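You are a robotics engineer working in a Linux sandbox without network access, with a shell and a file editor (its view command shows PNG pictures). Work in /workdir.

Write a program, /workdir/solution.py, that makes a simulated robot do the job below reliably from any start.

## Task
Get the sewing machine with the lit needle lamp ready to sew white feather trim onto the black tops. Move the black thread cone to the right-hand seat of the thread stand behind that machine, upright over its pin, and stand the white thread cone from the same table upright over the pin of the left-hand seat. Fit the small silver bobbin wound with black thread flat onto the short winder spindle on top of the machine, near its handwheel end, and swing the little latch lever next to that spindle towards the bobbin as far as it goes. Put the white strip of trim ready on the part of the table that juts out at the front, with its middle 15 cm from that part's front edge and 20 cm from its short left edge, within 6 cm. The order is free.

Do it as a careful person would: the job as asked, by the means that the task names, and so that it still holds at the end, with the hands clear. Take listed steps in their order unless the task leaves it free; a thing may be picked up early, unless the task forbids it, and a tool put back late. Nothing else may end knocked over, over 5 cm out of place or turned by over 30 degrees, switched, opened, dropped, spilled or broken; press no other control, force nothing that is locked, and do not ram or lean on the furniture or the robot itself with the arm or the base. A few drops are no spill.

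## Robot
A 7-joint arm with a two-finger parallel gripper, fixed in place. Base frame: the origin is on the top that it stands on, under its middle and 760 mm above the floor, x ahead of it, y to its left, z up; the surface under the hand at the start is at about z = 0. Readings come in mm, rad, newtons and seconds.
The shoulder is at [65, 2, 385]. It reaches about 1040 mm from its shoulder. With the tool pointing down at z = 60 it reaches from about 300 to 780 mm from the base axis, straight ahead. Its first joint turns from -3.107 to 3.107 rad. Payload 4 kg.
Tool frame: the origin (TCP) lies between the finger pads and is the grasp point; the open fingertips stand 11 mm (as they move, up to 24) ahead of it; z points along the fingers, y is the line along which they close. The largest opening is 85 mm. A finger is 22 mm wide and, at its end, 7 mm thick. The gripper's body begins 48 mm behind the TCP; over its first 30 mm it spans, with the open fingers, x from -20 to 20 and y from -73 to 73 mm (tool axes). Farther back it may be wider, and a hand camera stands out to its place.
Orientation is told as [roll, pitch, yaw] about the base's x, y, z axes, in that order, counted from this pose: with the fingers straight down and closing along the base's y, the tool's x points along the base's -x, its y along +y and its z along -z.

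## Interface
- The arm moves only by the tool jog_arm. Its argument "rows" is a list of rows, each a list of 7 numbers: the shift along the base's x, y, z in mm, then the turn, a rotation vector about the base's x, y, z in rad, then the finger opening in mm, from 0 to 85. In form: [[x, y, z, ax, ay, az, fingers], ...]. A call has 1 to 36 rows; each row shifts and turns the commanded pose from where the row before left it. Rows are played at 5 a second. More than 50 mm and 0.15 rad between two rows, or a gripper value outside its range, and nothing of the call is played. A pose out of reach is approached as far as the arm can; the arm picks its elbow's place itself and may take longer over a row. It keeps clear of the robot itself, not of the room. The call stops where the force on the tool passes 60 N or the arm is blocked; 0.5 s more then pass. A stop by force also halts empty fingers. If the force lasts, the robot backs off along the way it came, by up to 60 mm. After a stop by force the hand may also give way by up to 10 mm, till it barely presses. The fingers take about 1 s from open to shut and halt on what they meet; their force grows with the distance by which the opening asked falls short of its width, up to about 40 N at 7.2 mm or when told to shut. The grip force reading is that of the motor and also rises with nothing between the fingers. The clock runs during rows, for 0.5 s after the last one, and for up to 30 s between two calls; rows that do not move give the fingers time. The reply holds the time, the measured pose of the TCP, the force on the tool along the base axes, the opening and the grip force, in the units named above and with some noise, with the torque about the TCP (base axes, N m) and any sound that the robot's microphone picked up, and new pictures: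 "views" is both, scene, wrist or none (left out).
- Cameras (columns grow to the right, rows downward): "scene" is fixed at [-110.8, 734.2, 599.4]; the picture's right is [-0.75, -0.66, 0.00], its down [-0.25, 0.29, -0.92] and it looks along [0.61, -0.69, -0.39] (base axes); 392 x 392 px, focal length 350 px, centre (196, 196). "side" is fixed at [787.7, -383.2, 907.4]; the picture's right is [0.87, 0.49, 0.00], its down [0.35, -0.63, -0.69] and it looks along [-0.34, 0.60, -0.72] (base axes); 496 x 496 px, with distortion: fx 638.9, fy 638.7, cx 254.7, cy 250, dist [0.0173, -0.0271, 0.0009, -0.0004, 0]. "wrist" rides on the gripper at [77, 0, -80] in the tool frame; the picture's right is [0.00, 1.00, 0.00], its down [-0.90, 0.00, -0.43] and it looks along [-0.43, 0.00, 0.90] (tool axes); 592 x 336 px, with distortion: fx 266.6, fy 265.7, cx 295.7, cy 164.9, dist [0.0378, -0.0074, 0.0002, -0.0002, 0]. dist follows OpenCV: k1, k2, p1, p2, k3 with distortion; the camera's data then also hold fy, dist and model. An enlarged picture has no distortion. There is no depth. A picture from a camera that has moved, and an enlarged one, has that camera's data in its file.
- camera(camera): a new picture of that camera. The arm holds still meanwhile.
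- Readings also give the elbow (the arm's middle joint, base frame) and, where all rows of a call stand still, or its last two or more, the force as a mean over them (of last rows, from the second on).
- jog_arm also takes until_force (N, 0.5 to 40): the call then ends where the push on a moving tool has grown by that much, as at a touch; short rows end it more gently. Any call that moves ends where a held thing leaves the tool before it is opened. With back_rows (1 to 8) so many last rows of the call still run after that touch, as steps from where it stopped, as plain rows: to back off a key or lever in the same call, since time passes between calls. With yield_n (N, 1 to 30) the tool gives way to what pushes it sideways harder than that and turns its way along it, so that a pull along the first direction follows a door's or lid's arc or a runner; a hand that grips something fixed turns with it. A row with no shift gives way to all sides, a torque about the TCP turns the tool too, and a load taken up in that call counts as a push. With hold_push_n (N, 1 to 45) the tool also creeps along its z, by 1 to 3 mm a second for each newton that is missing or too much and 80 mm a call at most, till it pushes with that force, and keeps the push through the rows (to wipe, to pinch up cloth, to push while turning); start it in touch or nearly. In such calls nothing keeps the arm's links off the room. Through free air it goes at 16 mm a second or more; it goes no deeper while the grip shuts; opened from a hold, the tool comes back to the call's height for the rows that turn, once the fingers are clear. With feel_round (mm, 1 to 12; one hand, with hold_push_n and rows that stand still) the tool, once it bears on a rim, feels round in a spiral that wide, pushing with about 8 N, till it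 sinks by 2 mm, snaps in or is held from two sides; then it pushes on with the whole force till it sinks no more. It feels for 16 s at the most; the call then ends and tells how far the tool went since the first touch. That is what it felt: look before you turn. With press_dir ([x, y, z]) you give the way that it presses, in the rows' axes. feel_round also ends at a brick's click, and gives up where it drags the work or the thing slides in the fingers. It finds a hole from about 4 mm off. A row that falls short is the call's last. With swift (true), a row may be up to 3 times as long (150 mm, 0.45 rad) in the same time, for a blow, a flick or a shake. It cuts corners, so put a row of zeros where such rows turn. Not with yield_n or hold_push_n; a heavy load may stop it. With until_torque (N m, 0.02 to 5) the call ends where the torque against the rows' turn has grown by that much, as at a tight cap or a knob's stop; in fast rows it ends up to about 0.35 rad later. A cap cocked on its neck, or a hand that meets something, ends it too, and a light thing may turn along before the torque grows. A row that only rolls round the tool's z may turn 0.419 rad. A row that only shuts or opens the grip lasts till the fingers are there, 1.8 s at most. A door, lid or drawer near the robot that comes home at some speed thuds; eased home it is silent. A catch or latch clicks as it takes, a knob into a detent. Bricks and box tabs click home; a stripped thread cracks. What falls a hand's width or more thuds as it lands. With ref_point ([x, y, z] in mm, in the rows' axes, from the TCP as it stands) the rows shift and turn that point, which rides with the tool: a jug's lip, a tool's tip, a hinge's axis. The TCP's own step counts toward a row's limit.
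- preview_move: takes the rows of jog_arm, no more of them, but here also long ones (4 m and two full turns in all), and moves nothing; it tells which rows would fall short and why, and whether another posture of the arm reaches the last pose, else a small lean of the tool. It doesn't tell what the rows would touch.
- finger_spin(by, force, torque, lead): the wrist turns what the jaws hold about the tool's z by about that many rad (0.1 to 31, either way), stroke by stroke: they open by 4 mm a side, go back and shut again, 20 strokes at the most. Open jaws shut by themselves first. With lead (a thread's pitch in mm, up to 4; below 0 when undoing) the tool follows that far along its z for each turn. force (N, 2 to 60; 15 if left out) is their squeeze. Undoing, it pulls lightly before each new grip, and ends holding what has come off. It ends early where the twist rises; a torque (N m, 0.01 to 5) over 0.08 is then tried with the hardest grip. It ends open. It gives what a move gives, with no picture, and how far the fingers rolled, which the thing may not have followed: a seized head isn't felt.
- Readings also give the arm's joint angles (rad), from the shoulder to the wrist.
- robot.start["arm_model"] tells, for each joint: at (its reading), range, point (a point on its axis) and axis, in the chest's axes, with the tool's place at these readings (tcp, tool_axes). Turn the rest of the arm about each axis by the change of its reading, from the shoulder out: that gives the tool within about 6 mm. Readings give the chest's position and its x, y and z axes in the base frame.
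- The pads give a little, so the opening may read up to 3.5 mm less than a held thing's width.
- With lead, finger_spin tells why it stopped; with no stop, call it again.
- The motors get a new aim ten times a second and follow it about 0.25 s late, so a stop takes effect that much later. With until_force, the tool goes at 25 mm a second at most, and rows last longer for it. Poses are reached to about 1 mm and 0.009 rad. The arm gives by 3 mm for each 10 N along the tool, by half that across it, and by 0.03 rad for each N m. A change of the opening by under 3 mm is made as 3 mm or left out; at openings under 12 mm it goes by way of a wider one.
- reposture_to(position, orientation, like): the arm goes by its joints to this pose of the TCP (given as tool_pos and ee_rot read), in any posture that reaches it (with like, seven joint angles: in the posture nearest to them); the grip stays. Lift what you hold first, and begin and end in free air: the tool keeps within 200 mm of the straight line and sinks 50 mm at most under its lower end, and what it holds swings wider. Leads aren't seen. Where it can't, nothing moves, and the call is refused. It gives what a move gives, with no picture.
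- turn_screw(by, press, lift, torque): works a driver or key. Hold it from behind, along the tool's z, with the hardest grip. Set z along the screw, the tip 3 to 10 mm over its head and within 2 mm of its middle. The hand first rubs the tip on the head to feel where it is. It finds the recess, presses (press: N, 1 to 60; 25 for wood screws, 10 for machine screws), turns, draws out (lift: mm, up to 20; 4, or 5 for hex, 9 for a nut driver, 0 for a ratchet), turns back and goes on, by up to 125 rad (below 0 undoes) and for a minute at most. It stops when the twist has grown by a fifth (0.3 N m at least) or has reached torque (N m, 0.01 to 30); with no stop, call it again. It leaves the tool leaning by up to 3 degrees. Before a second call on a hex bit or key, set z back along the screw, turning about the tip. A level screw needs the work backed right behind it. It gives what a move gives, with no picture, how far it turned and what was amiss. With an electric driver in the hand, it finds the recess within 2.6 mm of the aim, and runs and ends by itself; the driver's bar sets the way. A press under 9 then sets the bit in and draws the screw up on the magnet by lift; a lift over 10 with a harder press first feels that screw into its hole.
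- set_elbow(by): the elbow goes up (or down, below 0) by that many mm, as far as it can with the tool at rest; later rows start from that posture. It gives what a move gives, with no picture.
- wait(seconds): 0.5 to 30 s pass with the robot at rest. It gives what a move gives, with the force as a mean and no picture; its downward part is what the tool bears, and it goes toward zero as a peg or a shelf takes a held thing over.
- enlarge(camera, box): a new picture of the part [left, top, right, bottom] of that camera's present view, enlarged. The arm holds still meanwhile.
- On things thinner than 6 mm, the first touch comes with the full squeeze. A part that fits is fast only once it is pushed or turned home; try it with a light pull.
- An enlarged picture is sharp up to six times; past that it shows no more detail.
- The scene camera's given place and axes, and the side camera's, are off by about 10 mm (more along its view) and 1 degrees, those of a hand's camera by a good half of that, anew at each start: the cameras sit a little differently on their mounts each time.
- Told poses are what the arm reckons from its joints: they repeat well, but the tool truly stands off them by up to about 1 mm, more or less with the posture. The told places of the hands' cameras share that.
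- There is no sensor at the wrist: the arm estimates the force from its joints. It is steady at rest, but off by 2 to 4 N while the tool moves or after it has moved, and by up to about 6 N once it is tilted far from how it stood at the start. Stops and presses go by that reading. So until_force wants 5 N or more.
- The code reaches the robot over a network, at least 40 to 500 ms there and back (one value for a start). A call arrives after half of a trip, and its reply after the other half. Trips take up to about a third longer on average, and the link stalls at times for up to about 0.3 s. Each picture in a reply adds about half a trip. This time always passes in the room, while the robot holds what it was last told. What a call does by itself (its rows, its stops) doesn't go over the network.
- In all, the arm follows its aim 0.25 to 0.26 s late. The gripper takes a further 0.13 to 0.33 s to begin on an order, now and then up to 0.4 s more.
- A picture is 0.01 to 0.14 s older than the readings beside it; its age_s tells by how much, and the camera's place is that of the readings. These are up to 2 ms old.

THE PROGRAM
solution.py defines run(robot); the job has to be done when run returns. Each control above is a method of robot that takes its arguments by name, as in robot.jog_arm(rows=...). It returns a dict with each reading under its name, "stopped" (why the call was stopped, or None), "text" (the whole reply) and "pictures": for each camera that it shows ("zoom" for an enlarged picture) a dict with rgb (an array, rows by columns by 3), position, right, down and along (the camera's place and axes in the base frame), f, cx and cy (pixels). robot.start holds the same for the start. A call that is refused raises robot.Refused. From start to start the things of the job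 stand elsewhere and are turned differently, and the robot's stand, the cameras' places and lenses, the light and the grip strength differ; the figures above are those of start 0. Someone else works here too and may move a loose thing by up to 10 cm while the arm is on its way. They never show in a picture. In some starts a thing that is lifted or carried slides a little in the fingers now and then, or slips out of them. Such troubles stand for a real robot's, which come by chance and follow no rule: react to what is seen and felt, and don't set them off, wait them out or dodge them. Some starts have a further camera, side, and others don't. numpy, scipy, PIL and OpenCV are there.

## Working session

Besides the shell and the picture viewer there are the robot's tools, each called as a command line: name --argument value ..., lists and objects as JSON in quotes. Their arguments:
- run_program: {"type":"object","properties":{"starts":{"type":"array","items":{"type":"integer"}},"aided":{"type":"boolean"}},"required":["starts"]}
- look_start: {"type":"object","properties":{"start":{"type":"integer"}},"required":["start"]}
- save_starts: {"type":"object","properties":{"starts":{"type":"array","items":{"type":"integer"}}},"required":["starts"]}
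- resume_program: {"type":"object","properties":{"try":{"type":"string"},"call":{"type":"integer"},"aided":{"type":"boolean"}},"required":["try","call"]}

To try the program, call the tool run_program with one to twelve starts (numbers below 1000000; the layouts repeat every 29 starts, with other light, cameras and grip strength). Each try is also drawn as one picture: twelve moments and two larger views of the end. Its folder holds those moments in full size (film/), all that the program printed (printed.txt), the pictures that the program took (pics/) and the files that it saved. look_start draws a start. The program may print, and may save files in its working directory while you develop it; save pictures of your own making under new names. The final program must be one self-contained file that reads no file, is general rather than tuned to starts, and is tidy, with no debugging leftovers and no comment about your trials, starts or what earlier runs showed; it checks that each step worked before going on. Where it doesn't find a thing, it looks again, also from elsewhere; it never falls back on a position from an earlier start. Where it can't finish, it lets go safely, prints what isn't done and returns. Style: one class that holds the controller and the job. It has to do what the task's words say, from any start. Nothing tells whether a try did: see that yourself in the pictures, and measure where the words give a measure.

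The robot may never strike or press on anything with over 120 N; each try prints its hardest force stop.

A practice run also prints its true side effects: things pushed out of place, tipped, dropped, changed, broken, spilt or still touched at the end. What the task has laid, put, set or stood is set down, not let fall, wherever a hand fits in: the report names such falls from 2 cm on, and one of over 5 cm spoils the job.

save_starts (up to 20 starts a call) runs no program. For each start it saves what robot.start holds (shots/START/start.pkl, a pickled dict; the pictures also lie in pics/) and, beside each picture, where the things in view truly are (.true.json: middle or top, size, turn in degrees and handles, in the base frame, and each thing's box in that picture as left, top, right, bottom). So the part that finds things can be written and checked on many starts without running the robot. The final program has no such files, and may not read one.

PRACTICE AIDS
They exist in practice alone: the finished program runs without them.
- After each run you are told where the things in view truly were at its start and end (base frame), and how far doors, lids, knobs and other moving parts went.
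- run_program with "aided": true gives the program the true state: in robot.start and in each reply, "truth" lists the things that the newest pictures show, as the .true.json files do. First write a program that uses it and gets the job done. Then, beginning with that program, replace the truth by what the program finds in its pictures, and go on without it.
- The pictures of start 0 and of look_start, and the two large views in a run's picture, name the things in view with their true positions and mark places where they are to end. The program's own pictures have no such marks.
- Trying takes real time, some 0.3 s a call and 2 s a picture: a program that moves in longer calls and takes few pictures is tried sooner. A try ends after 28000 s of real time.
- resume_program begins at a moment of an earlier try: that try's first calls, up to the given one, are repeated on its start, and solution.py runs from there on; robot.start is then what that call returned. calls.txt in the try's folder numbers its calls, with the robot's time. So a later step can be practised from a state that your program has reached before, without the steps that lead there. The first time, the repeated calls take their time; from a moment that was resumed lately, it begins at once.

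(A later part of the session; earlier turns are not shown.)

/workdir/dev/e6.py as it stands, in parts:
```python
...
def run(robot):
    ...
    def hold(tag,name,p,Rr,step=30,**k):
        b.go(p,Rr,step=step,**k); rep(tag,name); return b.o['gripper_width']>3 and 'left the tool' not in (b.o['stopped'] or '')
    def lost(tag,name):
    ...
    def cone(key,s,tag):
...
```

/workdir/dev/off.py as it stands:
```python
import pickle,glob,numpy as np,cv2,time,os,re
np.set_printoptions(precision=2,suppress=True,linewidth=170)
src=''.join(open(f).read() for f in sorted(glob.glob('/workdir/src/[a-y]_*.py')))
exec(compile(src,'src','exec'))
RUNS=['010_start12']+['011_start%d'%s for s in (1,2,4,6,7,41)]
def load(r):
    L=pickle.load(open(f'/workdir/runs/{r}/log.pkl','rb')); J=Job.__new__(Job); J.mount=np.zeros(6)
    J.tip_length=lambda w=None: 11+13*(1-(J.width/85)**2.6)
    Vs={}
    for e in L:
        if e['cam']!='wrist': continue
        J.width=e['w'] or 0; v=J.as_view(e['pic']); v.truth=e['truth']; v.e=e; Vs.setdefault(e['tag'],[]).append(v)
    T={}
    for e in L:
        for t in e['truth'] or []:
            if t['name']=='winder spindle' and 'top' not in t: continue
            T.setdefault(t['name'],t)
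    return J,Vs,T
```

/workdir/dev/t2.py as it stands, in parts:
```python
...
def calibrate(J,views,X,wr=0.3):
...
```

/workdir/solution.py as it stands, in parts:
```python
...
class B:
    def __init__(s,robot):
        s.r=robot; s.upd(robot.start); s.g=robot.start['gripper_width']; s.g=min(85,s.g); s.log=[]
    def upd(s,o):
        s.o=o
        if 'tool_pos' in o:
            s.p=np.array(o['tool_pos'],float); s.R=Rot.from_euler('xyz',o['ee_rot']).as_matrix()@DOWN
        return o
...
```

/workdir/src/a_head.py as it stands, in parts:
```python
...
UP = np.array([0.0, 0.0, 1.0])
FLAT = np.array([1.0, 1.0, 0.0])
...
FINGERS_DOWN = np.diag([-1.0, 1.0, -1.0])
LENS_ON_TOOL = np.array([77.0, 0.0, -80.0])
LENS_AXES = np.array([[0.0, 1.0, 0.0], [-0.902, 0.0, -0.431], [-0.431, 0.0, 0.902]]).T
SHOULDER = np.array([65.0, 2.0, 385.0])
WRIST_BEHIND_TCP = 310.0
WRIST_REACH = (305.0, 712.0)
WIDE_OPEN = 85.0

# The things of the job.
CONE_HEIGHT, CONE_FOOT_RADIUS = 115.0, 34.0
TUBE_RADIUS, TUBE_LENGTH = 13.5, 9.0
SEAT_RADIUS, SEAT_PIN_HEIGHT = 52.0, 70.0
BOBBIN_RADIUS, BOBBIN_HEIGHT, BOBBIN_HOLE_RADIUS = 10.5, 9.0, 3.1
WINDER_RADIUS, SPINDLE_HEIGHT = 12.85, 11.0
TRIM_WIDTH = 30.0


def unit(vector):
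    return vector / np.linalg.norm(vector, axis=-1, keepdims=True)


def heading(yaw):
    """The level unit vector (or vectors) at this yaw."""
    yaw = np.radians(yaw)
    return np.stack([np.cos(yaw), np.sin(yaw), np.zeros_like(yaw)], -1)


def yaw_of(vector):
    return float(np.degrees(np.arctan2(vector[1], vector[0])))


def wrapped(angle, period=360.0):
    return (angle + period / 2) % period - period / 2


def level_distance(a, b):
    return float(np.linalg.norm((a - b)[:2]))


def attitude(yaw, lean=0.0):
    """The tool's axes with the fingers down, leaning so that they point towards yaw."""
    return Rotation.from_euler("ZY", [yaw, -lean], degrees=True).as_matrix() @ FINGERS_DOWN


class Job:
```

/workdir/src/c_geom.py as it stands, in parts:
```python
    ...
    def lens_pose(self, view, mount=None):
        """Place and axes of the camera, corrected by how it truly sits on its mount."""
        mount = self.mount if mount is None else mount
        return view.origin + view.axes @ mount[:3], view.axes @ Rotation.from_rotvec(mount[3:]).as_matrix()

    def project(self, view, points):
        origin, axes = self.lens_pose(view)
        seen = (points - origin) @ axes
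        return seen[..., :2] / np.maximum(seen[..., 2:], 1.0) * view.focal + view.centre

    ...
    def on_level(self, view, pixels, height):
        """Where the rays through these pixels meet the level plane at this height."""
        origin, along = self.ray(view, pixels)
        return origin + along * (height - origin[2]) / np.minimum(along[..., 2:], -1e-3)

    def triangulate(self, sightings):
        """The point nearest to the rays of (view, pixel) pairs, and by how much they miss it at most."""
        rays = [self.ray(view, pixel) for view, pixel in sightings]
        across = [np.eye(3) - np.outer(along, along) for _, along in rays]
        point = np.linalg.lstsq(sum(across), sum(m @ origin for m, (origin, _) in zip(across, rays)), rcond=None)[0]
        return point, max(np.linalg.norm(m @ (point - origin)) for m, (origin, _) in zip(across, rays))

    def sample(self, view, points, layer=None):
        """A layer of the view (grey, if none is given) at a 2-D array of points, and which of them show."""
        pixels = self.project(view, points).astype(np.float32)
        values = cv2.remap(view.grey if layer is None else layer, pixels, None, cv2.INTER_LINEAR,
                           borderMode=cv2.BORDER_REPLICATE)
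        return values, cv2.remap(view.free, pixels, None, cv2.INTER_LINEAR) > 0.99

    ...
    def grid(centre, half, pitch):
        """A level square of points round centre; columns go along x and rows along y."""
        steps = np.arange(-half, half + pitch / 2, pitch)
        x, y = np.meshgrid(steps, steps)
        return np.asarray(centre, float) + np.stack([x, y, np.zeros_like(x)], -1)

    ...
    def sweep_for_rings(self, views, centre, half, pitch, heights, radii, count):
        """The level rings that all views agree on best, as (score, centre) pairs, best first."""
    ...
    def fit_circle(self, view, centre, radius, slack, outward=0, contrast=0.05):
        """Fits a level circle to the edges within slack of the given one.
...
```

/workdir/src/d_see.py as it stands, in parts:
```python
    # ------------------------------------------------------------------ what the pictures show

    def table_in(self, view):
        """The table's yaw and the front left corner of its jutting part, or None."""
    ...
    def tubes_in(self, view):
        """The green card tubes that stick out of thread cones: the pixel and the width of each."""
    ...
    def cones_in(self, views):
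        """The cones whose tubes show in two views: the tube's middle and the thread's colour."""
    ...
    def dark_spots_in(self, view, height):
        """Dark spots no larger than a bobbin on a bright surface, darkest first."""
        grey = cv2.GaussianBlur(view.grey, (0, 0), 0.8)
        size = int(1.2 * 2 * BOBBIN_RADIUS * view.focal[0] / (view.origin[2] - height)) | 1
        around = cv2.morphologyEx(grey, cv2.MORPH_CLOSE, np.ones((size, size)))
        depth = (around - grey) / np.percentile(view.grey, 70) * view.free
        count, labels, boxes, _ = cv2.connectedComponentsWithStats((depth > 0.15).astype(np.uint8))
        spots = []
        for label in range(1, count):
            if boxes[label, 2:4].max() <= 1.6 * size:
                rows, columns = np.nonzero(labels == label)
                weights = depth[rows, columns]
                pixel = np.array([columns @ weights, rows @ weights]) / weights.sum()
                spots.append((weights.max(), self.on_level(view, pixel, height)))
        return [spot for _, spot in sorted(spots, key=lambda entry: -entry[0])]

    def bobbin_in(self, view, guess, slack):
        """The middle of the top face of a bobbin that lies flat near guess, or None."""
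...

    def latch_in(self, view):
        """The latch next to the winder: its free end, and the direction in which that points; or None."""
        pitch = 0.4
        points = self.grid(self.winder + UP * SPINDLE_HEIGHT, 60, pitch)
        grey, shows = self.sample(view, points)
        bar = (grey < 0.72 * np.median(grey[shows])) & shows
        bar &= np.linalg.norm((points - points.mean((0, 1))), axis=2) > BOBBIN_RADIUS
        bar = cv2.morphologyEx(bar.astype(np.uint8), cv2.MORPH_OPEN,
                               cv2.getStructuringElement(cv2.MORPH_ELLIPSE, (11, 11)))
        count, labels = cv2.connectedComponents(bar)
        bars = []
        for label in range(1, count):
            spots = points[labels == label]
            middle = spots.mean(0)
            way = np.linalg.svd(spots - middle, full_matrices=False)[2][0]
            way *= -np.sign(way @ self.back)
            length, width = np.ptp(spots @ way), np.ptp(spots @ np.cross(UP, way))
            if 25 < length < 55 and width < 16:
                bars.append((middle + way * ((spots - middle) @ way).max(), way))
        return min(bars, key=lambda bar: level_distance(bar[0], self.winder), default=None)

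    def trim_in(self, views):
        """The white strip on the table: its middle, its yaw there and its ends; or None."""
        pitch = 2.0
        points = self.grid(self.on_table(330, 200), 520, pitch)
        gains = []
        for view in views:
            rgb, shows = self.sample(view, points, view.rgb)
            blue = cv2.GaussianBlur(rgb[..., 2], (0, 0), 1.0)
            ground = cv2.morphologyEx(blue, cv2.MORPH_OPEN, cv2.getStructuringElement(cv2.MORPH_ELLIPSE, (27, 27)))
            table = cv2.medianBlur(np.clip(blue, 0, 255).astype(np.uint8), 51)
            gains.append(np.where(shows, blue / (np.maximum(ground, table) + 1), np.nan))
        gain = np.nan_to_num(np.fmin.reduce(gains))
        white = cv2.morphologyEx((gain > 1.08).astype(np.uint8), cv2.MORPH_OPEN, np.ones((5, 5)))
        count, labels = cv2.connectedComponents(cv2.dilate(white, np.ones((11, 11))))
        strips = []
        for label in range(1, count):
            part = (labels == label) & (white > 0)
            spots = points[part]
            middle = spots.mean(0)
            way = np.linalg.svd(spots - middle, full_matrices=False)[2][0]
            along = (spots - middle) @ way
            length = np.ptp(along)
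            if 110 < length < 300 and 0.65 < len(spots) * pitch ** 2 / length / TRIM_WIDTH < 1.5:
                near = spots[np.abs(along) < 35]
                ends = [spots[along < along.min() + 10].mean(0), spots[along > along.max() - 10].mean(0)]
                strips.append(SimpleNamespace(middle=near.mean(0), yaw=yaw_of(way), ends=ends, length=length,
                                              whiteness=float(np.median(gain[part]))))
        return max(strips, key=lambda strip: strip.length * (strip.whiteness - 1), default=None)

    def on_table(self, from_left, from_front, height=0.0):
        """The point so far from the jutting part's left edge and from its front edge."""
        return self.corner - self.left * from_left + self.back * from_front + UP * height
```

```bash
cd /workdir
cat > src/b_move.py <<'EOF'
    """Holds the controller and does the job.

    A step that goes wrong raises RuntimeError; it is then begun again with a fresh look.
    """

    def __init__(self, robot):
        self.robot = robot
        self.held = None             # the opening with which a thing was gripped, while it is in the hand
        self.mount = np.zeros(6)     # shift and turn of the hand camera from its told pose, in its own axes
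        self.read(robot.start)
        self.opening = WIDE_OPEN     # the opening asked for
        self.yaw, self.lean = 0.0, 0.0
        lens = robot.start["pictures"]["wrist"]
        self.focal, self.centre = lens["f"], np.array([lens["cx"], lens["cy"]])
        self.frame = np.array(lens["rgb"].shape[1::-1], float)
        self.corner = self.back = self.left = None    # the jutting part's front left corner, and the table's axes
        self.facing = None           # the yaw that faces the table's back
        self.winder = None           # the middle of the winder's disc
        self.latch_at_rest = None    # the yaw of the latch before it is swung
        self.seats = {}
        self.last_seen = {}

    # ------------------------------------------------------------------ moving

    def read(self, reply):
        """Takes in the readings of a reply, and notices a thing that has left the hand."""
        self.tcp = np.array(reply["tool_pos"], float)
        self.axes = Rotation.from_euler("xyz", reply["ee_rot"]).as_matrix() @ FINGERS_DOWN
        self.width = max(float(reply["gripper_width"]), 0.0)
        self.stopped = reply.get("stopped")
        if self.held is not None and (self.width < 0.4 * self.held or "left the tool" in (self.stopped or "")):
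            self.held = None
            raise RuntimeError("it slipped out of the fingers")

    def tip_length(self, opening=None):
        """How far the fingertips stand ahead of the TCP."""
        opening = self.width if opening is None else opening
        return 24.0 - 13.0 * (min(opening, WIDE_OPEN) / WIDE_OPEN) ** 2.6

    @staticmethod
    def in_reach(position, yaw, lean):
        wrist = position - WRIST_BEHIND_TCP * attitude(yaw, lean)[:, 2]
        return (WRIST_REACH[0] < np.linalg.norm(wrist - SHOULDER) < WRIST_REACH[1]
                and abs(wrapped(yaw - yaw_of(wrist))) > LAST_JOINT_GAP)

    def jog(self, position, yaw=None, lean=None, step=45.0, **options):
        """Goes straight to a pose, turning the way that the last joint's range allows."""
        lean = self.lean if lean is None else lean
        if yaw is None:
            yaw = self.yaw
        else:
            yaw = yaw_of(position) - 180 + wrapped(yaw - yaw_of(position) + 180)
        start, shift = self.tcp, position - self.tcp
        turn = np.array([yaw - self.yaw, lean - self.lean])
        count = int(max(1, np.ceil(np.linalg.norm(shift) / step), np.ceil(np.linalg.norm(turn) / 7)))
        attitudes = np.array([self.yaw, self.lean]) + np.linspace(0, 1, count + 1)[1:, None] * turn
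        for first in range(0, count, 36):
            part = attitudes[first:first + 36]
            frames = [self.axes] + [attitude(*pair) for pair in part]
            each = (start + shift * (first + len(part)) / count - self.tcp) / len(part)
            rows = [[*each.tolist(), *Rotation.from_matrix(after @ before.T).as_rotvec().tolist(), self.opening]
                    for before, after in zip(frames, frames[1:])]
            try:
                self.read(self.robot.jog_arm(rows=rows, **options))
            finally:
                gaps = [np.linalg.norm(frame - self.axes) for frame in frames]
                if np.argmin(gaps) > 0:
                    self.yaw, self.lean = part[np.argmin(gaps) - 1]
            if self.stopped:
                return

    def move(self, position, yaw=None, lean=None, step=45.0):
        """Goes straight to a pose through free air."""
        self.jog(position, yaw, lean, step)
        if self.stopped or np.linalg.norm(self.tcp - position) > 12:
            raise RuntimeError(f"the hand did not get to {np.round(position)} ({self.stopped or 'out of reach'})")

    def travel(self, position, yaw, lean):
        """Goes to a pose by a way that stays above the things on the table and above the machine."""
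        height = max(self.tcp[2], position[2])
        if level_distance(self.tcp, position) > 130 or abs(wrapped(yaw - self.yaw)) > 60:
            height = max(height, TRAVEL_HEIGHT)
        if height > self.tcp[2] + 50:
            self.jog(self.tcp * FLAT + UP * (height - 30))
        if height > position[2] + 50:
            self.jog(position * FLAT + UP * (height - 30), yaw, lean)
        self.move(position, yaw, lean)

    def touch(self, position, force=6.0, step=3.0):
        """Goes slowly towards a place and tells whether it met something on the way."""
        self.jog(position, step=step, until_force=force)
        return bool(self.stopped)

    def fingers(self, opening):
        self.opening = float(opening)
        self.read(self.robot.jog_arm(rows=[[0, 0, 0, 0, 0, 0, self.opening]] * 2))

    def grasp(self, least, most):
        """Shuts the fingers on a thing whose width lies in this range."""
        self.fingers(0)
        if not least <= self.width <= most:
            raise RuntimeError(f"the fingers shut to {self.width:.0f} mm")
        self.held = self.width

    def release(self, opening):
        self.held = None
        self.fingers(opening)

    def brush(self, openings):
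        """Opens or shuts the fingers while their tips stay lightly on the table."""
        self.opening = float(openings[-1])
        self.read(self.robot.jog_arm(rows=[[0, 0, 0, 0, 0, 0, float(opening)] for opening in openings],
                                     hold_push_n=4, press_dir=[0, 0, -1]))

    def take_posture(self):
        """Brings the arm into the elbow-up posture from which all of the work is reached."""
        self.yaw, self.lean = yaw_of(self.axes[:, 1]) - 90, 0.0
        self.jog(self.tcp * FLAT + UP * max(self.tcp[2], HOME[2]))
        self.jog(HOME)
        self.read(self.robot.reposture_to(position=HOME.tolist(), orientation=[0, 0, float(np.radians(HOME_YAW))],
                                          like=HOME_JOINTS))
        self.yaw, self.lean = HOME_YAW, 0.0

    # ------------------------------------------------------------------ looking

    def look(self):
        return self.as_view(self.robot.camera(camera="wrist")["pictures"]["wrist"])

    def look_closely(self, target, half):
        """An enlarged picture that shows at least half mm to each side of target."""
        lens = SimpleNamespace(origin=self.tcp + self.axes @ LENS_ON_TOOL, axes=self.axes @ LENS_AXES,
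                               focal=self.focal, centre=self.centre)
        rows = half * self.focal / np.linalg.norm(target - lens.origin)
        size = self.frame / 2 * np.clip(2 * rows / self.frame[1], 1 / 6, 0.9)
        middle = np.clip(self.project(lens, target), size, self.frame - size)
        box = [int(round(edge)) for edge in (*(middle - size), *(middle + size))]
        return self.as_view(self.robot.enlarge(camera="wrist", box=box)["pictures"]["zoom"])

    def viewpoint(self, target, yaw, lean, distance, above=5.0, aside=0.0):
        """The TCP's place from which target shows so far away, so many degrees above and beside the lens's axis."""
        sight = unit(np.array([np.tan(np.radians(aside)), -np.tan(np.radians(above)), 1.0]))
        return target - attitude(yaw, lean) @ (LENS_ON_TOOL + LENS_AXES @ sight * distance)

    def look_from(self, position, yaw, lean):
        self.travel(position, yaw, lean)
        return self.look()

    def look_down_on(self, spot, shifts=(-60, 60)):
        """Wide views of the table round spot, from high up and from places apart along the table."""
        views = []
        for shift in shifts:
            position = spot * FLAT + self.left * shift + self.back * 20 + UP * 400
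            for lean in (-15, 0, 15, -30):
                if self.in_reach(position, self.facing, lean):
                    views.append(self.look_from(position, self.facing, lean))
                    break
        return views

EOF
cat > src/e_job.py <<'EOF'
    # ------------------------------------------------------------------ the workplace

    def find_table(self):
        for shift, yaw in (((0, 0, 0), HOME_YAW), ((40, 90, 30), HOME_YAW), ((-60, 60, 30), HOME_YAW - 30),
                           ((60, -60, 30), HOME_YAW + 20)):
            table = self.table_in(self.look_from(HOME + shift, yaw, -20))
            if table:
                self.facing, self.corner = table
                self.back = heading(self.facing)
                self.left = np.cross(UP, self.back)
                return True
        return False

    def find_winder(self):
        """Finds the bright disc in its dark ring on top of the machine."""
        for from_left, from_front in ((250, 340), (170, 300), (330, 300)):
            views = [self.look_from(self.on_table(from_left + shift, from_front + shift / 2, 470), self.facing, -3)
                     for shift in (-55, 55)]
            for score, guess in self.sweep_for_rings(views, self.on_table(from_left - 50, from_front + 20), 240, 1.2,
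                                                     np.arange(150.0, 320.0, 6.0), (WINDER_RADIUS, 15), 2):
                if score > 0.45 and self.calibrate_on_winder(guess):
                    return True
        return False

    def calibrate_on_winder(self, guess):
        """Looks at the winder from all round; that gives both its place and the camera's true place on the hand."""
        self.mount, self.winder = np.zeros(6), guess
        sightings = []
        for turn, lean, distance, above in WINDER_VIEWS:
            yaw = yaw_of(guess) + turn
            position = self.viewpoint(self.winder, yaw, lean, distance, above)
            if not self.in_reach(position, yaw, lean):
                continue
            self.move(position, yaw, lean)
            view = self.look_closely(self.winder, 32)
            centre, radius, share = self.fit_circle(view, self.winder, WINDER_RADIUS, 14, outward=-1, contrast=0.1)
            if share > 0.5:
                span = np.linalg.norm(centre - self.lens_pose(view)[0]) * WINDER_RADIUS / radius
                sightings.append((view, self.project(view, centre), span))
                miss = self.adjust_mount(sightings)
            elif not sightings:
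                return False
        return len(sightings) >= 4 and miss < 2.0

    def adjust_mount(self, sightings):
        """Fits the mount and the winder's place to (view, pixel, distance) sightings; gives the worst miss."""
        def misses(values):
            terms = [0.4 * values[:6] / MOUNT_SPREAD]
            for view, pixel, span in sightings:
                origin, along = self.ray(view, pixel, values[:6])
                offset = values[6:] - origin
                terms += [offset - along * (offset @ along), [0.1 * (offset @ along - span)]]
            return np.concatenate(terms)

        fit = least_squares(misses, np.append(self.mount, self.winder), x_scale="jac", loss="soft_l1", f_scale=0.6)
        self.mount, self.winder = fit.x[:6], fit.x[6:]
        return np.linalg.norm(fit.fun[6:].reshape(-1, 4), axis=1).max()

    def look_at_stand(self, shifts=(-130, -270)):
        """Wide views of what stands behind the machine's handwheel end."""
        return [self.look_from(self.winder + self.left * shift + self.back * 20 + UP * 250, self.facing, 33)
                for shift in shifts]

    def seat_in(self, views, guess):
        """The middle of an empty seat's top near guess, or None."""
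        fits = [(view, self.fit_circle(view, guess, SEAT_RADIUS, 12, contrast=0.02)) for view in views]
        sightings = [(view, self.project(view, centre)) for view, (centre, _, share) in fits if share > 0.65]
        if len(sightings) < 2:
            return None
        seat, miss = self.triangulate(sightings)
        return seat if miss < 3 and np.linalg.norm(seat - guess) < 25 else None

    def find_seats(self):
        """Finds the thread stand's two seats: each is an empty disc or has a cone on it."""
        for shifts in ((-130, -270), (-60, -190), (-200, -330)):
            views = self.look_at_stand(shifts)
            rings = self.sweep_for_rings(views, self.winder + self.back * 220 + self.left * np.mean(shifts), 260, 2.5,
                                         np.arange(150.0, 380.0, 8.0), (SEAT_RADIUS,), 3)
            cones = [cone for cone in self.cones_in(views) if cone.tube[2] > 2 * CONE_HEIGHT]
            seats = [cone.tube - UP * TUBE_HEIGHT for cone in cones]
            for seat in (self.seat_in(views, guess) for score, guess in rings if score > 0.4):
                if seat is not None and all(level_distance(seat, other) > 2 * SEAT_RADIUS for other in seats):
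                    seats.append(seat)
            pairs = [pair for pair in itertools.combinations(seats, 2)
                     if abs(pair[0][2] - pair[1][2]) < 15 and 2 * SEAT_RADIUS < level_distance(*pair) < 260]
            if len(pairs) == 1:
                self.seats = dict(zip(("right", "left"), sorted(pairs[0], key=lambda seat: seat @ self.left)))
                self.last_seen.update({cone.colour: cone.tube for cone in cones})
                return True
        return False

    def table_spots(self, first=None):
        """Places to search on the table, beginning with the one given."""
        spots = [self.on_table(*spot) for spot in ((280, 130), (480, 260), (450, 430), (80, 150), (650, 430))]
        return spots if first is None else [first * FLAT] + spots

    # ------------------------------------------------------------------ the cones

    def look_at_cone(self, tube, colour):
        """Looks at a cone from in front of it and from the pose over it in which the hand stays; gives its tube."""
        over = tube + UP * (CONE_CLEARANCE - TUBE_HEIGHT)
        self.fingers(CONE_OPENING)
        views = [self.look_from(over - self.back * 90 + self.left * shift + UP * 20, self.facing, CONE_LEAN)
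                 for shift in (-35, 35)]
        cones = [cone.tube for cone in self.cones_in(views) if cone.colour == colour]
        return min(cones, key=lambda other: np.linalg.norm(other - tube), default=None)

    def find_cone(self, colour):
        """The tube of the upright cone of this colour, as seen from close by, or None."""
        def guesses():
            if colour in self.last_seen:
                yield self.last_seen[colour]
            for spot in self.table_spots(self.last_seen.get(colour)):
                yield from (cone.tube for cone in self.cones_in(self.look_down_on(spot)) if cone.colour == colour)
            yield from (cone.tube for cone in self.cones_in(self.look_at_stand()) if cone.colour == colour)

        for guess in guesses():
            tube = self.look_at_cone(guess, colour) if guess[2] > 0.8 * TUBE_HEIGHT else None
            if tube is not None:
                self.last_seen[colour] = tube
                return tube
        return None

    def is_seated(self, tube, side):
        offset = tube - UP * TUBE_HEIGHT - self.seats[side]
        return np.linalg.norm(offset[:2]) < 14 and abs(offset[2]) < 8

    def measure_seat(self, side):
        """Looks at an empty seat with the hand held as it is for setting a cone down."""
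        seat = self.seats[side]
        views = [self.look_from(seat + UP * 180 - self.back * 80 + self.left * shift, self.facing, 20)
                 for shift in (-45, 45)]
        if any(self.is_seated(cone.tube, side) for cone in self.cones_in(views)):
            raise RuntimeError(f"the {side} seat is not free")
        seat = self.seat_in(views, seat)
        if seat is not None:
            self.seats[side] = seat

    def pick_cone(self, tube):
        """Grips an upright cone; gives the place of its foot."""
        foot = tube - UP * TUBE_HEIGHT
        self.move(foot + UP * CONE_CLEARANCE, self.facing, CONE_LEAN)
        view = self.look()
        if not any(level_distance(self.on_level(view, seen.pixel, tube[2]), tube) < 7 for seen in self.tubes_in(view)):
            raise RuntimeError("the cone is no longer where it was")
        if self.touch(foot + UP * CONE_GRIP_HEIGHT, force=8, step=5):
            raise RuntimeError("the fingers met something on the way down")
        self.grasp(45, 64)
        return foot

    def hang(self):
        """How far the held cone's foot is below the TCP: as it slides, the fingers close in on its taper."""
        return CONE_GRIP_HEIGHT + max(self.held - self.width, 0) / CONE_TAPER

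    def seat_cone(self, colour, side):
        tube = self.find_cone(colour)
        if tube is None:
            raise RuntimeError("it is not to be seen")
        if self.is_seated(tube, side):
            return True
        foot, seat = self.pick_cone(tube), self.seats[side]
        clear = SEAT_PIN_HEIGHT + 25
        self.move(foot * FLAT + UP * (seat[2] + clear + CONE_GRIP_HEIGHT), step=30)
        if foot[2] > CONE_HEIGHT:
            self.move(self.tcp - self.back * POLE_DETOUR)
        for spot in (seat - self.back * POLE_DETOUR, seat):
            self.move(spot + UP * (clear + self.hang()))
        for miss in (0, -9 * self.back, 9 * self.back, 9 * self.left, -9 * self.left):
            self.move(seat + miss + UP * (SEAT_PIN_HEIGHT + 12 + self.hang()))
            if self.touch(seat + miss + UP * (self.hang() - 15), step=4) and self.tcp[2] - self.hang() < seat[2] + 9:
                break
            self.move(self.tcp * FLAT + UP * (seat[2] + clear + self.hang()))
        else:
            self.move(self.tcp - self.back * POLE_DETOUR)
            raise RuntimeError("it does not go over the pin")
        self.release(CONE_OPENING - 4)
        self.last_seen[colour] = seat + UP * TUBE_HEIGHT
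        self.move(self.tcp * FLAT + UP * (seat[2] + CONE_CLEARANCE), step=25)
        tube = self.look_at_cone(self.last_seen[colour], colour)
        return tube is not None and self.is_seated(tube, side)

    def seat_black_cone(self):
        self.measure_free_seat("black", "right")
        return self.seat_cone("black", "right")

    def seat_white_cone(self):
        self.measure_free_seat("white", "left")
        return self.seat_cone("white", "left")

    def measure_free_seat(self, colour, side):
        if colour not in self.last_seen or not self.is_seated(self.last_seen[colour], side):
            self.measure_seat(side)

    # ------------------------------------------------------------------ the bobbin and its latch

    def find_bobbin(self):
        """The middle of the bobbin's top face, or None."""
        for spot in self.table_spots(self.last_seen.get("bobbin")):
            for view in self.look_down_on(spot, shifts=(0,)):
                for guess in self.dark_spots_in(view, BOBBIN_HEIGHT)[:8]:
                    top = self.bobbin_in(self.look_closely(guess, 30), guess, 12)
                    if top is not None:
                        self.last_seen["bobbin"] = top = self.dropped_to(top, view, BOBBIN_HEIGHT)
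                        return top
        return None

    def dropped_to(self, point, view, height):
        return self.on_level(view, self.project(view, point), height)

    def pick_bobbin(self, top):
        """Grips the bobbin by its rim; gives the middle of its underside in the tool's axes."""
        yaw, lean = self.facing, BOBBIN_LEAN
        fingers = attitude(yaw, lean)[:, 2] * self.tip_length(BOBBIN_OPENING)
        self.opening = BOBBIN_OPENING
        self.travel(top * FLAT - fingers + UP * 60, yaw, lean)
        for clearance in (60, 18):
            self.move(top * FLAT - fingers + UP * clearance)
            top = self.bobbin_in(self.look_closely(top, 24), top, 12)
            if top is None:
                raise RuntimeError("the bobbin is no longer where it was")
            self.last_seen["bobbin"] = top
        self.move(top * FLAT - fingers + UP * 16)
        if not self.touch(top * FLAT - fingers - UP * 6, step=2) or (self.tcp + fingers)[2] > 7:
            raise RuntimeError("the fingers did not come down on the table beside the bobbin")
        self.move(self.tcp + UP * 2)
        self.grasp(17, 24)
        return self.axes.T @ (top * FLAT - self.tcp)

    def bobbin_in_hand(self, grip):
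        """Looks at the held bobbin; gives the middle of its underside in the tool's axes."""
        guess = self.tcp + self.axes @ grip + UP * BOBBIN_HEIGHT
        top = self.bobbin_in(self.look_closely(guess, 16), guess, 7)
        return grip if top is None else self.axes.T @ (top - UP * BOBBIN_HEIGHT - self.tcp)

    def bobbin_is_fitted(self):
        """Whether a bobbin's flange shows flat round the spindle, at its height over the winder's disc."""
        yaw, lean = self.facing + 90, BOBBIN_LEAN
        top = self.winder + UP * BOBBIN_HEIGHT
        self.travel(self.viewpoint(top, yaw, lean, 160), yaw, lean)
        centre, radius, share = self.fit_circle(self.look_closely(top, 24), top, BOBBIN_RADIUS, 3, contrast=0.01)
        return share > 0.5 and level_distance(centre, top) < 2.5 and abs(radius - BOBBIN_RADIUS) < 0.5

    def fit_bobbin(self):
        if "fitted" in self.last_seen and self.bobbin_is_fitted():
            return True
        top = self.find_bobbin()
        if top is None:
            raise RuntimeError("it is not to be seen")
        grip = self.pick_bobbin(top)
        yaw = self.facing + 90
        self.move(self.tcp + UP * 25)
        self.move(self.on_table(260, 130, self.tcp[2]))
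        self.move(self.on_table(400, 130, self.tcp[2]), self.facing - 90)
        self.move(self.tcp, self.facing - 225)
        self.move(self.tcp * FLAT + UP * (self.winder[2] + 90))
        self.move(self.winder + UP * 60 - attitude(yaw, BOBBIN_LEAN) @ grip, yaw)
        self.move(self.winder + UP * (SPINDLE_HEIGHT + 14) - self.axes @ grip)
        grip = self.bobbin_in_hand(grip)

        def height():
            return (self.tcp + self.axes @ grip - self.winder)[2]

        for miss in (0, 3 * self.back, -3 * self.back, 3 * self.left, -3 * self.left):
            self.move(self.winder + miss + UP * (SPINDLE_HEIGHT + 7) - self.axes @ grip)
            self.touch(self.winder + miss - UP * 6 - self.axes @ grip, step=2)
            if height() > SPINDLE_HEIGHT / 2:
                self.read(self.robot.jog_arm(rows=[[0] * 7] * 5, hold_push_n=8, feel_round=3, press_dir=[0, 0, -1]))
            if height() < SPINDLE_HEIGHT / 2:
                break
            self.move(self.tcp + UP * 10)
            grip = self.bobbin_in_hand(grip)
        else:
            raise RuntimeError("it does not go onto the spindle")
        self.release(BOBBIN_OPENING - 4)
        self.last_seen["fitted"] = self.winder
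        self.move(self.tcp + UP * 50)
        return self.bobbin_is_fitted()

    def find_latch(self):
        for turn, lean in ((-200, -30), (-135, -20), (-270, 0)):
            yaw = yaw_of(self.winder) + turn
            position = self.viewpoint(self.winder, yaw, lean, 200, 25.5 + lean)
            if self.in_reach(position, yaw, lean):
                self.travel(position, yaw, lean)
                latch = self.latch_in(self.look_closely(self.winder, 55))
                if latch:
                    return latch
        raise RuntimeError("it is not to be seen")

    def swing_latch(self):
        end, way = self.find_latch()
        if self.latch_at_rest is None:
            self.latch_at_rest = yaw_of(way)
        push = np.cross(UP, way) * np.sign(np.cross(UP, way) @ (self.winder - end))
        yaw, lean = yaw_of(push) + 3, BOBBIN_LEAN
        start = (end - way * 7 - push * 22) * FLAT + UP * (self.winder[2] + 33)
        self.fingers(0)
        self.travel(start + UP * 45, yaw, lean)
        if self.touch(start, force=8):
            raise RuntimeError("the fingers met something beside the latch")
        stopped = self.touch(start + push * 28 - way * 4, force=20, step=1.5)
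        self.move(self.tcp - push * 6)
        self.move(self.tcp + UP * 50)
        self.fingers(WIDE_OPEN)
        return stopped and abs(wrapped(yaw_of(self.find_latch()[1]) - self.latch_at_rest)) > 20

    # ------------------------------------------------------------------ the trim

    def find_trim(self):
        for spot in self.table_spots(self.last_seen.get("trim", self.on_table(430, 150))):
            views = self.look_down_on(spot)
            strip = self.trim_in(views) if views else None
            if strip:
                self.last_seen["trim"] = strip.middle
                return strip
        raise RuntimeError("it is not to be seen")

    def lay_trim(self):
        goal = self.on_table(200, 150)
        strip = self.find_trim()
        if level_distance(strip.middle, goal) < 25:
            return True
        fingers = self.tip_length(TRIM_OPENING)
        outward = heading(strip.yaw + 90) * np.sign(heading(strip.yaw + 90) @ strip.middle)
        yaw = yaw_of(-outward)
        lean = next((lean for lean in (10, 16, 22, 28, 34, 0, -12)
                     if self.in_reach(strip.middle - attitude(yaw, lean)[:, 2] * fingers, yaw, lean - 4)), 22)

        def tips_at(spot, yaw, lean):
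            return spot - attitude(yaw, lean)[:, 2] * fingers

        self.travel(tips_at(strip.middle + UP * 150, yaw, lean), yaw, lean)
        self.fingers(TRIM_OPENING)
        self.move(tips_at(strip.middle + UP * 18, yaw, lean))
        if not self.touch(tips_at(strip.middle - UP * 5, yaw, lean), step=2):
            raise RuntimeError("the fingers did not come down on the trim")
        self.brush((TRIM_OPENING, 20, 10, 0, 0))
        if self.width < 0.8:
            raise RuntimeError("the fingers caught nothing")
        self.held = self.width
        height = UP * (self.tcp[2] - tips_at(0, yaw, lean)[2] + 8)
        self.move(self.tcp + UP * 8)
        turning = self.on_table(300, 150)
        self.move(tips_at(strip.middle + unit(turning - strip.middle) * 60 - self.back * 20 + height, yaw, lean), step=15)
        self.move(tips_at(turning + height, yaw, 0), lean=0, step=15)
        self.move(tips_at(goal + height, self.facing, 0), self.facing, step=15)
        self.touch(self.tcp - UP * 20, step=2)
        self.held = None
        self.brush((0, 15, 30, 45, 45))
        self.last_seen["trim"] = goal
        self.move(self.tcp + UP * 60)
        self.fingers(WIDE_OPEN)
        return level_distance(self.find_trim().middle, goal) < 25

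    # ------------------------------------------------------------------ the whole job

    def clear_hand(self):
        """Sets down what the hand still holds, opens it and lifts it away."""
        self.held = None
        self.fingers(min(self.width + 12, WIDE_OPEN))
        self.jog(self.tcp + UP * 80, step=25)
        self.fingers(WIDE_OPEN)

    def attempt(self, name, step, tries=4):
        for _ in range(tries):
            try:
                if step():
                    return True
                print(f"{name}: not yet as it should be")
            except (RuntimeError, self.robot.Refused) as trouble:
                print(f"{name}: {trouble}")
                self.clear_hand()
        return False

    def run(self):
        self.take_posture()
        for name, step in (("the table", self.find_table), ("the winder", self.find_winder),
                           ("the thread stand", self.find_seats)):
            if not self.attempt(f"finding {name}", step, 2):
                print(f"Nothing is done: {name} was not found.")
                return
        steps = (("the black cone", self.seat_black_cone), ("the white cone", self.seat_white_cone),
                 ("the bobbin", self.fit_bobbin), ("the latch", self.swing_latch), ("the trim", self.lay_trim))
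        undone = [name for name, step in steps if not self.attempt(name, step)]
        print("Not done: " + ", ".join(undone) + "." if undone else "The machine is ready.")
EOF
cat > src/z_run.py <<'EOF'


def run(robot):
    Job(robot).run()
EOF
python - <<'EOF'
s=open('/workdir/src/a_head.py').read()
s=s.replace('''WRIST_REACH = (305.0, 712.0)
WIDE_OPEN = 85.0
''','''WRIST_REACH = (305.0, 712.0)
LAST_JOINT_GAP = 12.0        # the last joint cannot bring the tool's yaw this near to the arm's own
WIDE_OPEN = 85.0
MOUNT_SPREAD = np.array([5.0, 5.0, 9.0, 0.008, 0.008, 0.008])
HOME, HOME_YAW = np.array([390.0, 240.0, 520.0]), -45.0
HOME_JOINTS = [0.6, 0.1, 0.0, 1.4, 0.0, 1.6, 1.8]
TRAVEL_HEIGHT = 370.0
''')
s=s.replace('''WINDER_RADIUS, SPINDLE_HEIGHT = 12.85''','''WINDER_RADIUS, SPINDLE_HEIGHT = 12.9''')
s=s.replace('''TUBE_RADIUS, TUBE_LENGTH = 13.5, 9.0
''','''CONE_TAPER = 0.2             # mm of width for each mm of height
TUBE_RADIUS, TUBE_HEIGHT = 13.5, 110.5      # the green tube's end, and its middle's height over the cone's foot
''')
s=s.replace('''TRIM_WIDTH = 30.0
''','''TRIM_WIDTH = 30.0

# How they are handled.
CONE_LEAN, CONE_OPENING, CONE_GRIP_HEIGHT, CONE_CLEARANCE = 30.0, 82.0, 77.0, 150.0
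POLE_DETOUR = 100.0          # cones pass this far in front of the seats, clear of the stand's pole
BOBBIN_LEAN, BOBBIN_OPENING = 12.0, 36.0
TRIM_OPENING = 30.0
# Views of the winder: yaw from the arm's own, lean, distance, and angle above the lens's axis.
WINDER_VIEWS = ((-70, 5, 210, 12), (-20, 22, 190, 24), (-110, -15, 290, 5), (-180, -38, 220, -8),
                (-240, -10, 190, 10), (-330, 12, 190, 20))
''')
open('/workdir/src/a_head.py','w').write(s)
s=open('/workdir/src/d_see.py').read()
s=s.replace('''            gains.append(np.where(shows, blue / (np.maximum(ground, table) + 1), np.nan))
        gain = np.nan_to_num(np.fmin.reduce(gains))
''','''            ground = np.maximum(np.maximum(ground, table), 0.7 * np.percentile(view.rgb[..., 2], 70))
            gains.append(np.where(shows, blue / ground, np.nan))
        gain = np.nan_to_num(np.fmin.reduce(gains)) * ((points - self.corner) @ self.back > -20)
''')
s=s.replace('''            if boxes[label, 2:4].max() <= 1.6 * size:''','''            if boxes[label, 2:4].max() <= 1.6 * size:''')
s=s.replace('''        return [spot for _, spot in sorted(spots, key=lambda entry: -entry[0])]''','''        return [spot for _, spot in sorted(spots, key=lambda entry: -entry[0])
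                if 0 < (spot - self.corner) @ self.back and level_distance(spot, view.origin) < 280]''')
open('/workdir/src/d_see.py','w').write(s)
EOF
cat > dev/dbg.py <<'EOF'


# ---- development wrapper
import pickle, sys, traceback
class Dbg(Job):
    def __init__(s,robot):
        s.log=[]; s.lines=[]; s.truth=None; s.clock=0; s.ctx=''
        super().__init__(robot)
    def say(s,*a):
        s.lines.append(f'{s.clock:6.1f} '+' '.join(str(np.round(x,1)) if isinstance(x,(np.ndarray,float)) else str(x) for x in a))
    def read(s,reply):
        s.clock=reply.get('clock',0); s.reply=reply
        st=reply.get('stopped'); who=[f.name for f in traceback.extract_stack()[:-1] if f.name not in('jog','read','<module>','run','attempt','wrapped_')][-2:]
        tr=[(t['name'][:6],t['centre'],t.get('tilt')) for t in reply.get('truth') or [] if t['name'] in('thread cone','bobbin','feather trim') and np.linalg.norm(np.subtract(t['centre'],reply['tool_pos']))<140]
        s.say('  .',*who,reply['tool_pos'],'w',reply['gripper_width'],(st or '')[:70],reply.get('heard') or '',tr or '')
        super().read(reply)
    def as_view(s,p):
        v=super().as_view(p); who=[f.name for f in traceback.extract_stack()[:-1] if f.name not in('look','look_from','<module>','run','attempt','wrapped_','look_closely','guesses')][-1]
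        s.log.append(dict(tag=who,pic=dict(p),w=s.width,mount=s.mount.copy(),tcp=s.tcp,axes=s.axes,clock=s.clock,state={k:getattr(s,k,None) for k in('corner','back','left','facing','winder')}))
        s.say('PIC',len(s.log)-1,who); v.index=len(s.log)-1; return v
def _wrap(name):
    def wrapped_(s,*a,**k):
        r=getattr(Job,name)(s,*a,**k)
        def f(x):
            if isinstance(x,(list,tuple)): return [f(y) for y in x]
            if isinstance(x,SimpleNamespace): return {k:f(v) for k,v in vars(x).items()} if not hasattr(x,'rgb') else x.index
            return np.round(x,2).tolist() if isinstance(x,(np.ndarray,float)) else x
        s.say('=',name,f(r)); return r
    setattr(Dbg,name,wrapped_)
for _n in [n for n in vars(Job) if n.endswith('_in') and n not in('tubes_in',) or n in('sweep_for_rings','adjust_mount','bobbin_is_fitted','bobbin_in_hand')]: _wrap(_n)
def run(robot):
    J=Dbg(robot); t=__import__('time').process_time()
    try: J.run()
    finally:
        J.say('mount',J.mount[:3],np.degrees(J.mount[3:]),'winder',J.winder,'seats',{k:np.round(v,1).tolist() for k,v in J.seats.items()})
        open('log.txt','w').write('\n'.join(J.lines)+'\n'); pickle.dump(J.log,open('log.pkl','wb'))
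        print(J.lines[-1],'cpu',round(__import__('time').process_time()-t))
EOF
cat > dev/mk.sh <<'EOF'
cd /workdir; cat src/[a-z]_*.py > solution.py; [ "$1" = d ] && cat dev/dbg.py >> solution.py; python -m py_compile solution.py && wc -l solution.py
EOF
sh dev/mk.sh d; cd dev; cat > t5.py <<'EOF'
from off import *
from t2 import calibrate
ims=[]
for r in RUNS[:5]:
    J,Vs,T=load(r); sp=np.array(T['winder spindle']['top'])
    X,res,obs=calibrate(J,Vs['cal'],sp,0.05); J.winder=X; row=[]
    for v in [Vs['cal'][0],Vs['cal'][3],Vs['O3'][0]]+Vs.get('latched',Vs['cal'])[:1]+Vs.get('latched',Vs['cal'])[:1]:
        g,sh=J.sample(v,J.grid(X+UP*11,50,0.5),v.rgb); row.append(g*sh[...,None])
    ims.append(np.hstack(row))
cv2.imwrite('a.png',np.vstack(ims)[...,::-1])
EOF
python t5.py
```

```text
942 solution.py[ WARN:0@2.798] global loadsave.cpp:1063 imwrite_ Unsupported depth image for selected encoder is fallbacked to CV_8U.
```

View /workdir/dev/a.png

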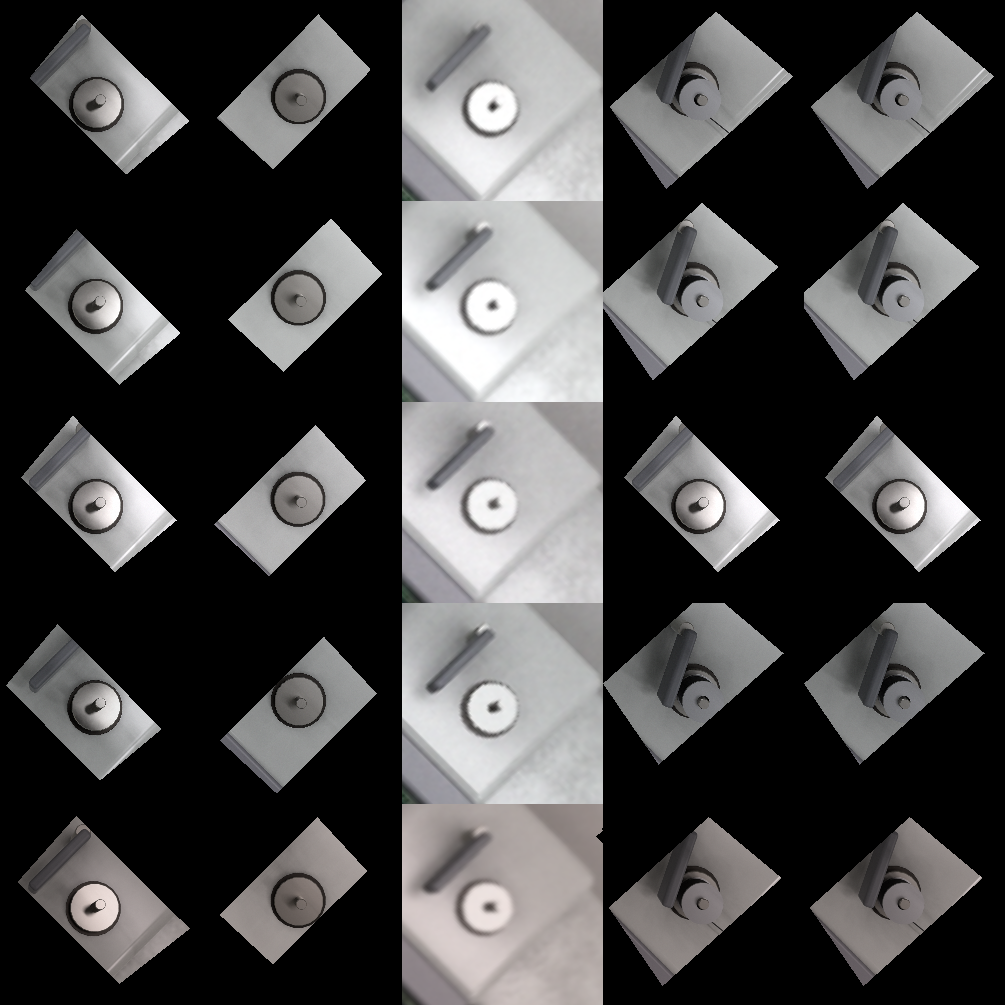

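```bash
cd /workdir; python - <<'EOF'
s=open('src/d_see.py').read()
old=s[s.index("    def latch_in"):s.index("    def trim_in")]
new='''    def latch_in(self, view):
        """The dark bar next to the winder: its free end, which points to the front, and its direction; or None."""
        pitch = 0.5
        points = self.grid(self.winder + UP * SPINDLE_HEIGHT, 65, pitch)
        grey, shows = self.sample(view, points)
        shade = np.where(shows, np.clip(grey / np.median(grey[shows]), 0.5, 1.0), 1.0).astype(np.float32)
        near = np.abs(np.linalg.norm(points - points.mean((0, 1)), axis=2) - 30) < 15
        offsets = self.grid(np.zeros(3), LATCH_LENGTH / 2 + 6, pitch)
        bars = []
        for way in heading(self.facing + 180 + np.arange(-50.0, 51.0)):
            beyond = np.maximum(np.abs(offsets @ way) - LATCH_LENGTH / 2,
                                np.abs(offsets @ np.cross(UP, way)) - LATCH_WIDTH / 2)
            bar, margin = beyond < 0, (beyond > 0.5) & (beyond < 3.5)
            contrast = cv2.filter2D(shade, -1, margin / margin.sum() - bar / bar.sum()) * near
            middle = points[np.unravel_index(contrast.argmax(), contrast.shape)]
            bars.append((contrast.max(), middle + way * LATCH_LENGTH / 2, way))
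        contrast, end, way = max(bars, key=lambda bar: bar[0])
        return (end, way) if contrast > 0.12 else None

'''
open('src/d_see.py','w').write(s.replace(old,new))
s=open('src/a_head.py').read()
s=s.replace("TRIM_WIDTH = 30.0\n","LATCH_LENGTH, LATCH_WIDTH = 42.0, 6.5\nTRIM_WIDTH = 30.0\n")
open('src/a_head.py','w').write(s)
EOF
cd dev; cat > t5.py <<'EOF'
from off import *
from t2 import calibrate
U=heading(45.);V=heading(-45.)
for r in RUNS[:5]:
    J,Vs,T=load(r); sp=np.array(T['winder spindle']['top']); J.facing=-45.
    X,res,obs=calibrate(J,Vs['cal'],sp,0.05); J.winder=X; row=[]
    for v in [Vs['O3'][0]]+Vs.get('latched',[])[:1]:
        l=J.latch_in(v); print('   ',l and (np.array([(l[0]-X)@U,(l[0]-X)@V]),round(yaw_of(l[1]),1)),end='')
    print()
EOF
python t5.py; sh mk.sh d
```

```text
    (array([-30.75, -21.7 ]), 134.0)    (array([-26.19, -19.57]), 137.0)
    (array([-30.77, -21.7 ]), 136.0)    (array([-34.33, -18.14]), 138.0)
    (array([-31.13, -20.64]), 136.0)
    (array([-30.42, -21.35]), 136.0)    (array([-37.49, -17.11]), 136.0)
    (array([-32.58, -22.36]), 139.0)    (array([-27.96, -19.22]), 137.0)
941 solution.py
```

run_program --starts '[1]' --aided true

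```text
start 1: the program ran to its end; ended at 47 s after 32 calls; force stops 0; side effects: none; picture: runs/016_start1/film.png
truly, at the start (base frame, mm): thread cone middle [725.0, 32.0, 318.0], turned -135.0 degrees; thread stand second seat top [583.0, -67.0, 260.0], turned -135.0 degrees; thread cone middle [320.0, 383.0, 58.0], turned -109.0 degrees; thread stand first seat top [725.0, 32.0, 260.0], turned -135.0 degrees; bobbin middle [486.0, 301.0, 5.0], turned -51.0 degrees; winder spindle top [647.0, 272.0, 226.0], turned -135.0 degrees; bobbin winder latch middle [629.0, 248.0, 233.0], turned to 0.0 degrees (shut 0.0, open 26.0); feather trim middle [212.0, 141.0, 1.0], its own corners [[114.0, 222.0, 1.0], [296.0, 46.0, 2.0], [315.0, 70.0, 1.0], [137.0, 241.0, 1.0]], 100% lying open; sewing table front strip top [134.0, 120.0, 0.0], turned -135.0 degrees
truly, at the end (base frame, mm): thread cone middle [725.0, 32.0, 318.0], turned -135.0 degrees; thread stand second seat top [583.0, -67.0, 260.0], turned -135.0 degrees; thread cone middle [320.0, 383.0, 58.0], turned -109.0 degrees; thread stand first seat top [725.0, 32.0, 260.0], turned -135.0 degrees; bobbin middle [486.0, 301.0, 5.0], turned -51.0 degrees; winder spindle top [647.0, 272.0, 226.0], turned -135.0 degrees; bobbin winder latch middle [629.0, 248.0, 233.0], turned to 0.0 degrees (shut 0.0, open 26.0); feather trim middle [212.0, 141.0, 1.0], its own corners [[114.0, 222.0, 1.0], [296.0, 46.0, 2.0], [315.0, 70.0, 1.0], [137.0, 241.0, 1.0]], 100% lying open; sewing table front strip top [134.0, 120.0, 0.0], turned -135.0 degrees; winder spindle middle [647.0, 272.0, 225.0], turned to 0.0 degrees (shut 0.0, open 360.0); sew button middle [606.0, 321.0, 176.0], slid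 to -0.0 (shut 0.0, open 3.0); needle lamp button middle [585.0, 300.0, 176.0], slid to -0.0 (shut 0.0, open 3.0); power switch middle [561.0, 277.0, 176.0], turned to 14.0 degrees (shut -14.0, open 14.0); handwheel middle [547.0, 172.0, 150.0], turned to 0.0 degrees (shut 0.0, open 360.0); pre-tension knob middle [760.0, 462.0, 188.0], turned to 90.0 degrees (shut 0.0, open 180.0); stitch length dial middle [582.0, 295.0, 98.0], turned to 0.0 degrees (shut -90.0, open 90.0)
truly, parts that move: bobbin winder latch turns from 0 (shut) to 26 (open) degrees: 0 at the start, 0 to 0 on the way, 0 at the end; power switch turns from -14 (shut) to 14 (open) degrees: 14 at the start, 14 to 14 on the way, 14 at the end; winder spindle turns from 0 (shut) to 360 (open) degrees: 0 at the start, 0 to 0 on the way, 0 at the end; needle lamp button slides from 0 (shut) to 3 (open) mm: -0 at the start, -0 to -0 on the way, -0 at the end; handwheel turns from 0 (shut) to 360 (open) degrees: 0 at the start, 0 to 0 on the way, 0 at the end; sew button slides from 0 (shut) to 3 (open) mm: -0 at the start, -0 to -0 on the way, -0 at the end; stitch length dial turns from -90 (shut) to 90 (open) degrees: 0 at the start, 0 to 0 on the way, 0 at the end; pre-tension knob turns from 0 (shut) to 180 (open) degrees: 90 at the start, 90 to 90 on the way, 90 at the end
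finding the thread stand: row 1 steps farther than a row can; nothing moved
finding the thread stand: the hand did not get to [569. 165. 477.] (out of reach)
Nothing is done: the thread stand was not found.
  46.7 mount [ 3.4 -2.3  4.2] [ 0.2  0.1 -0. ] winder [646.3 271.2 227.3] seats {} cpu 2
```

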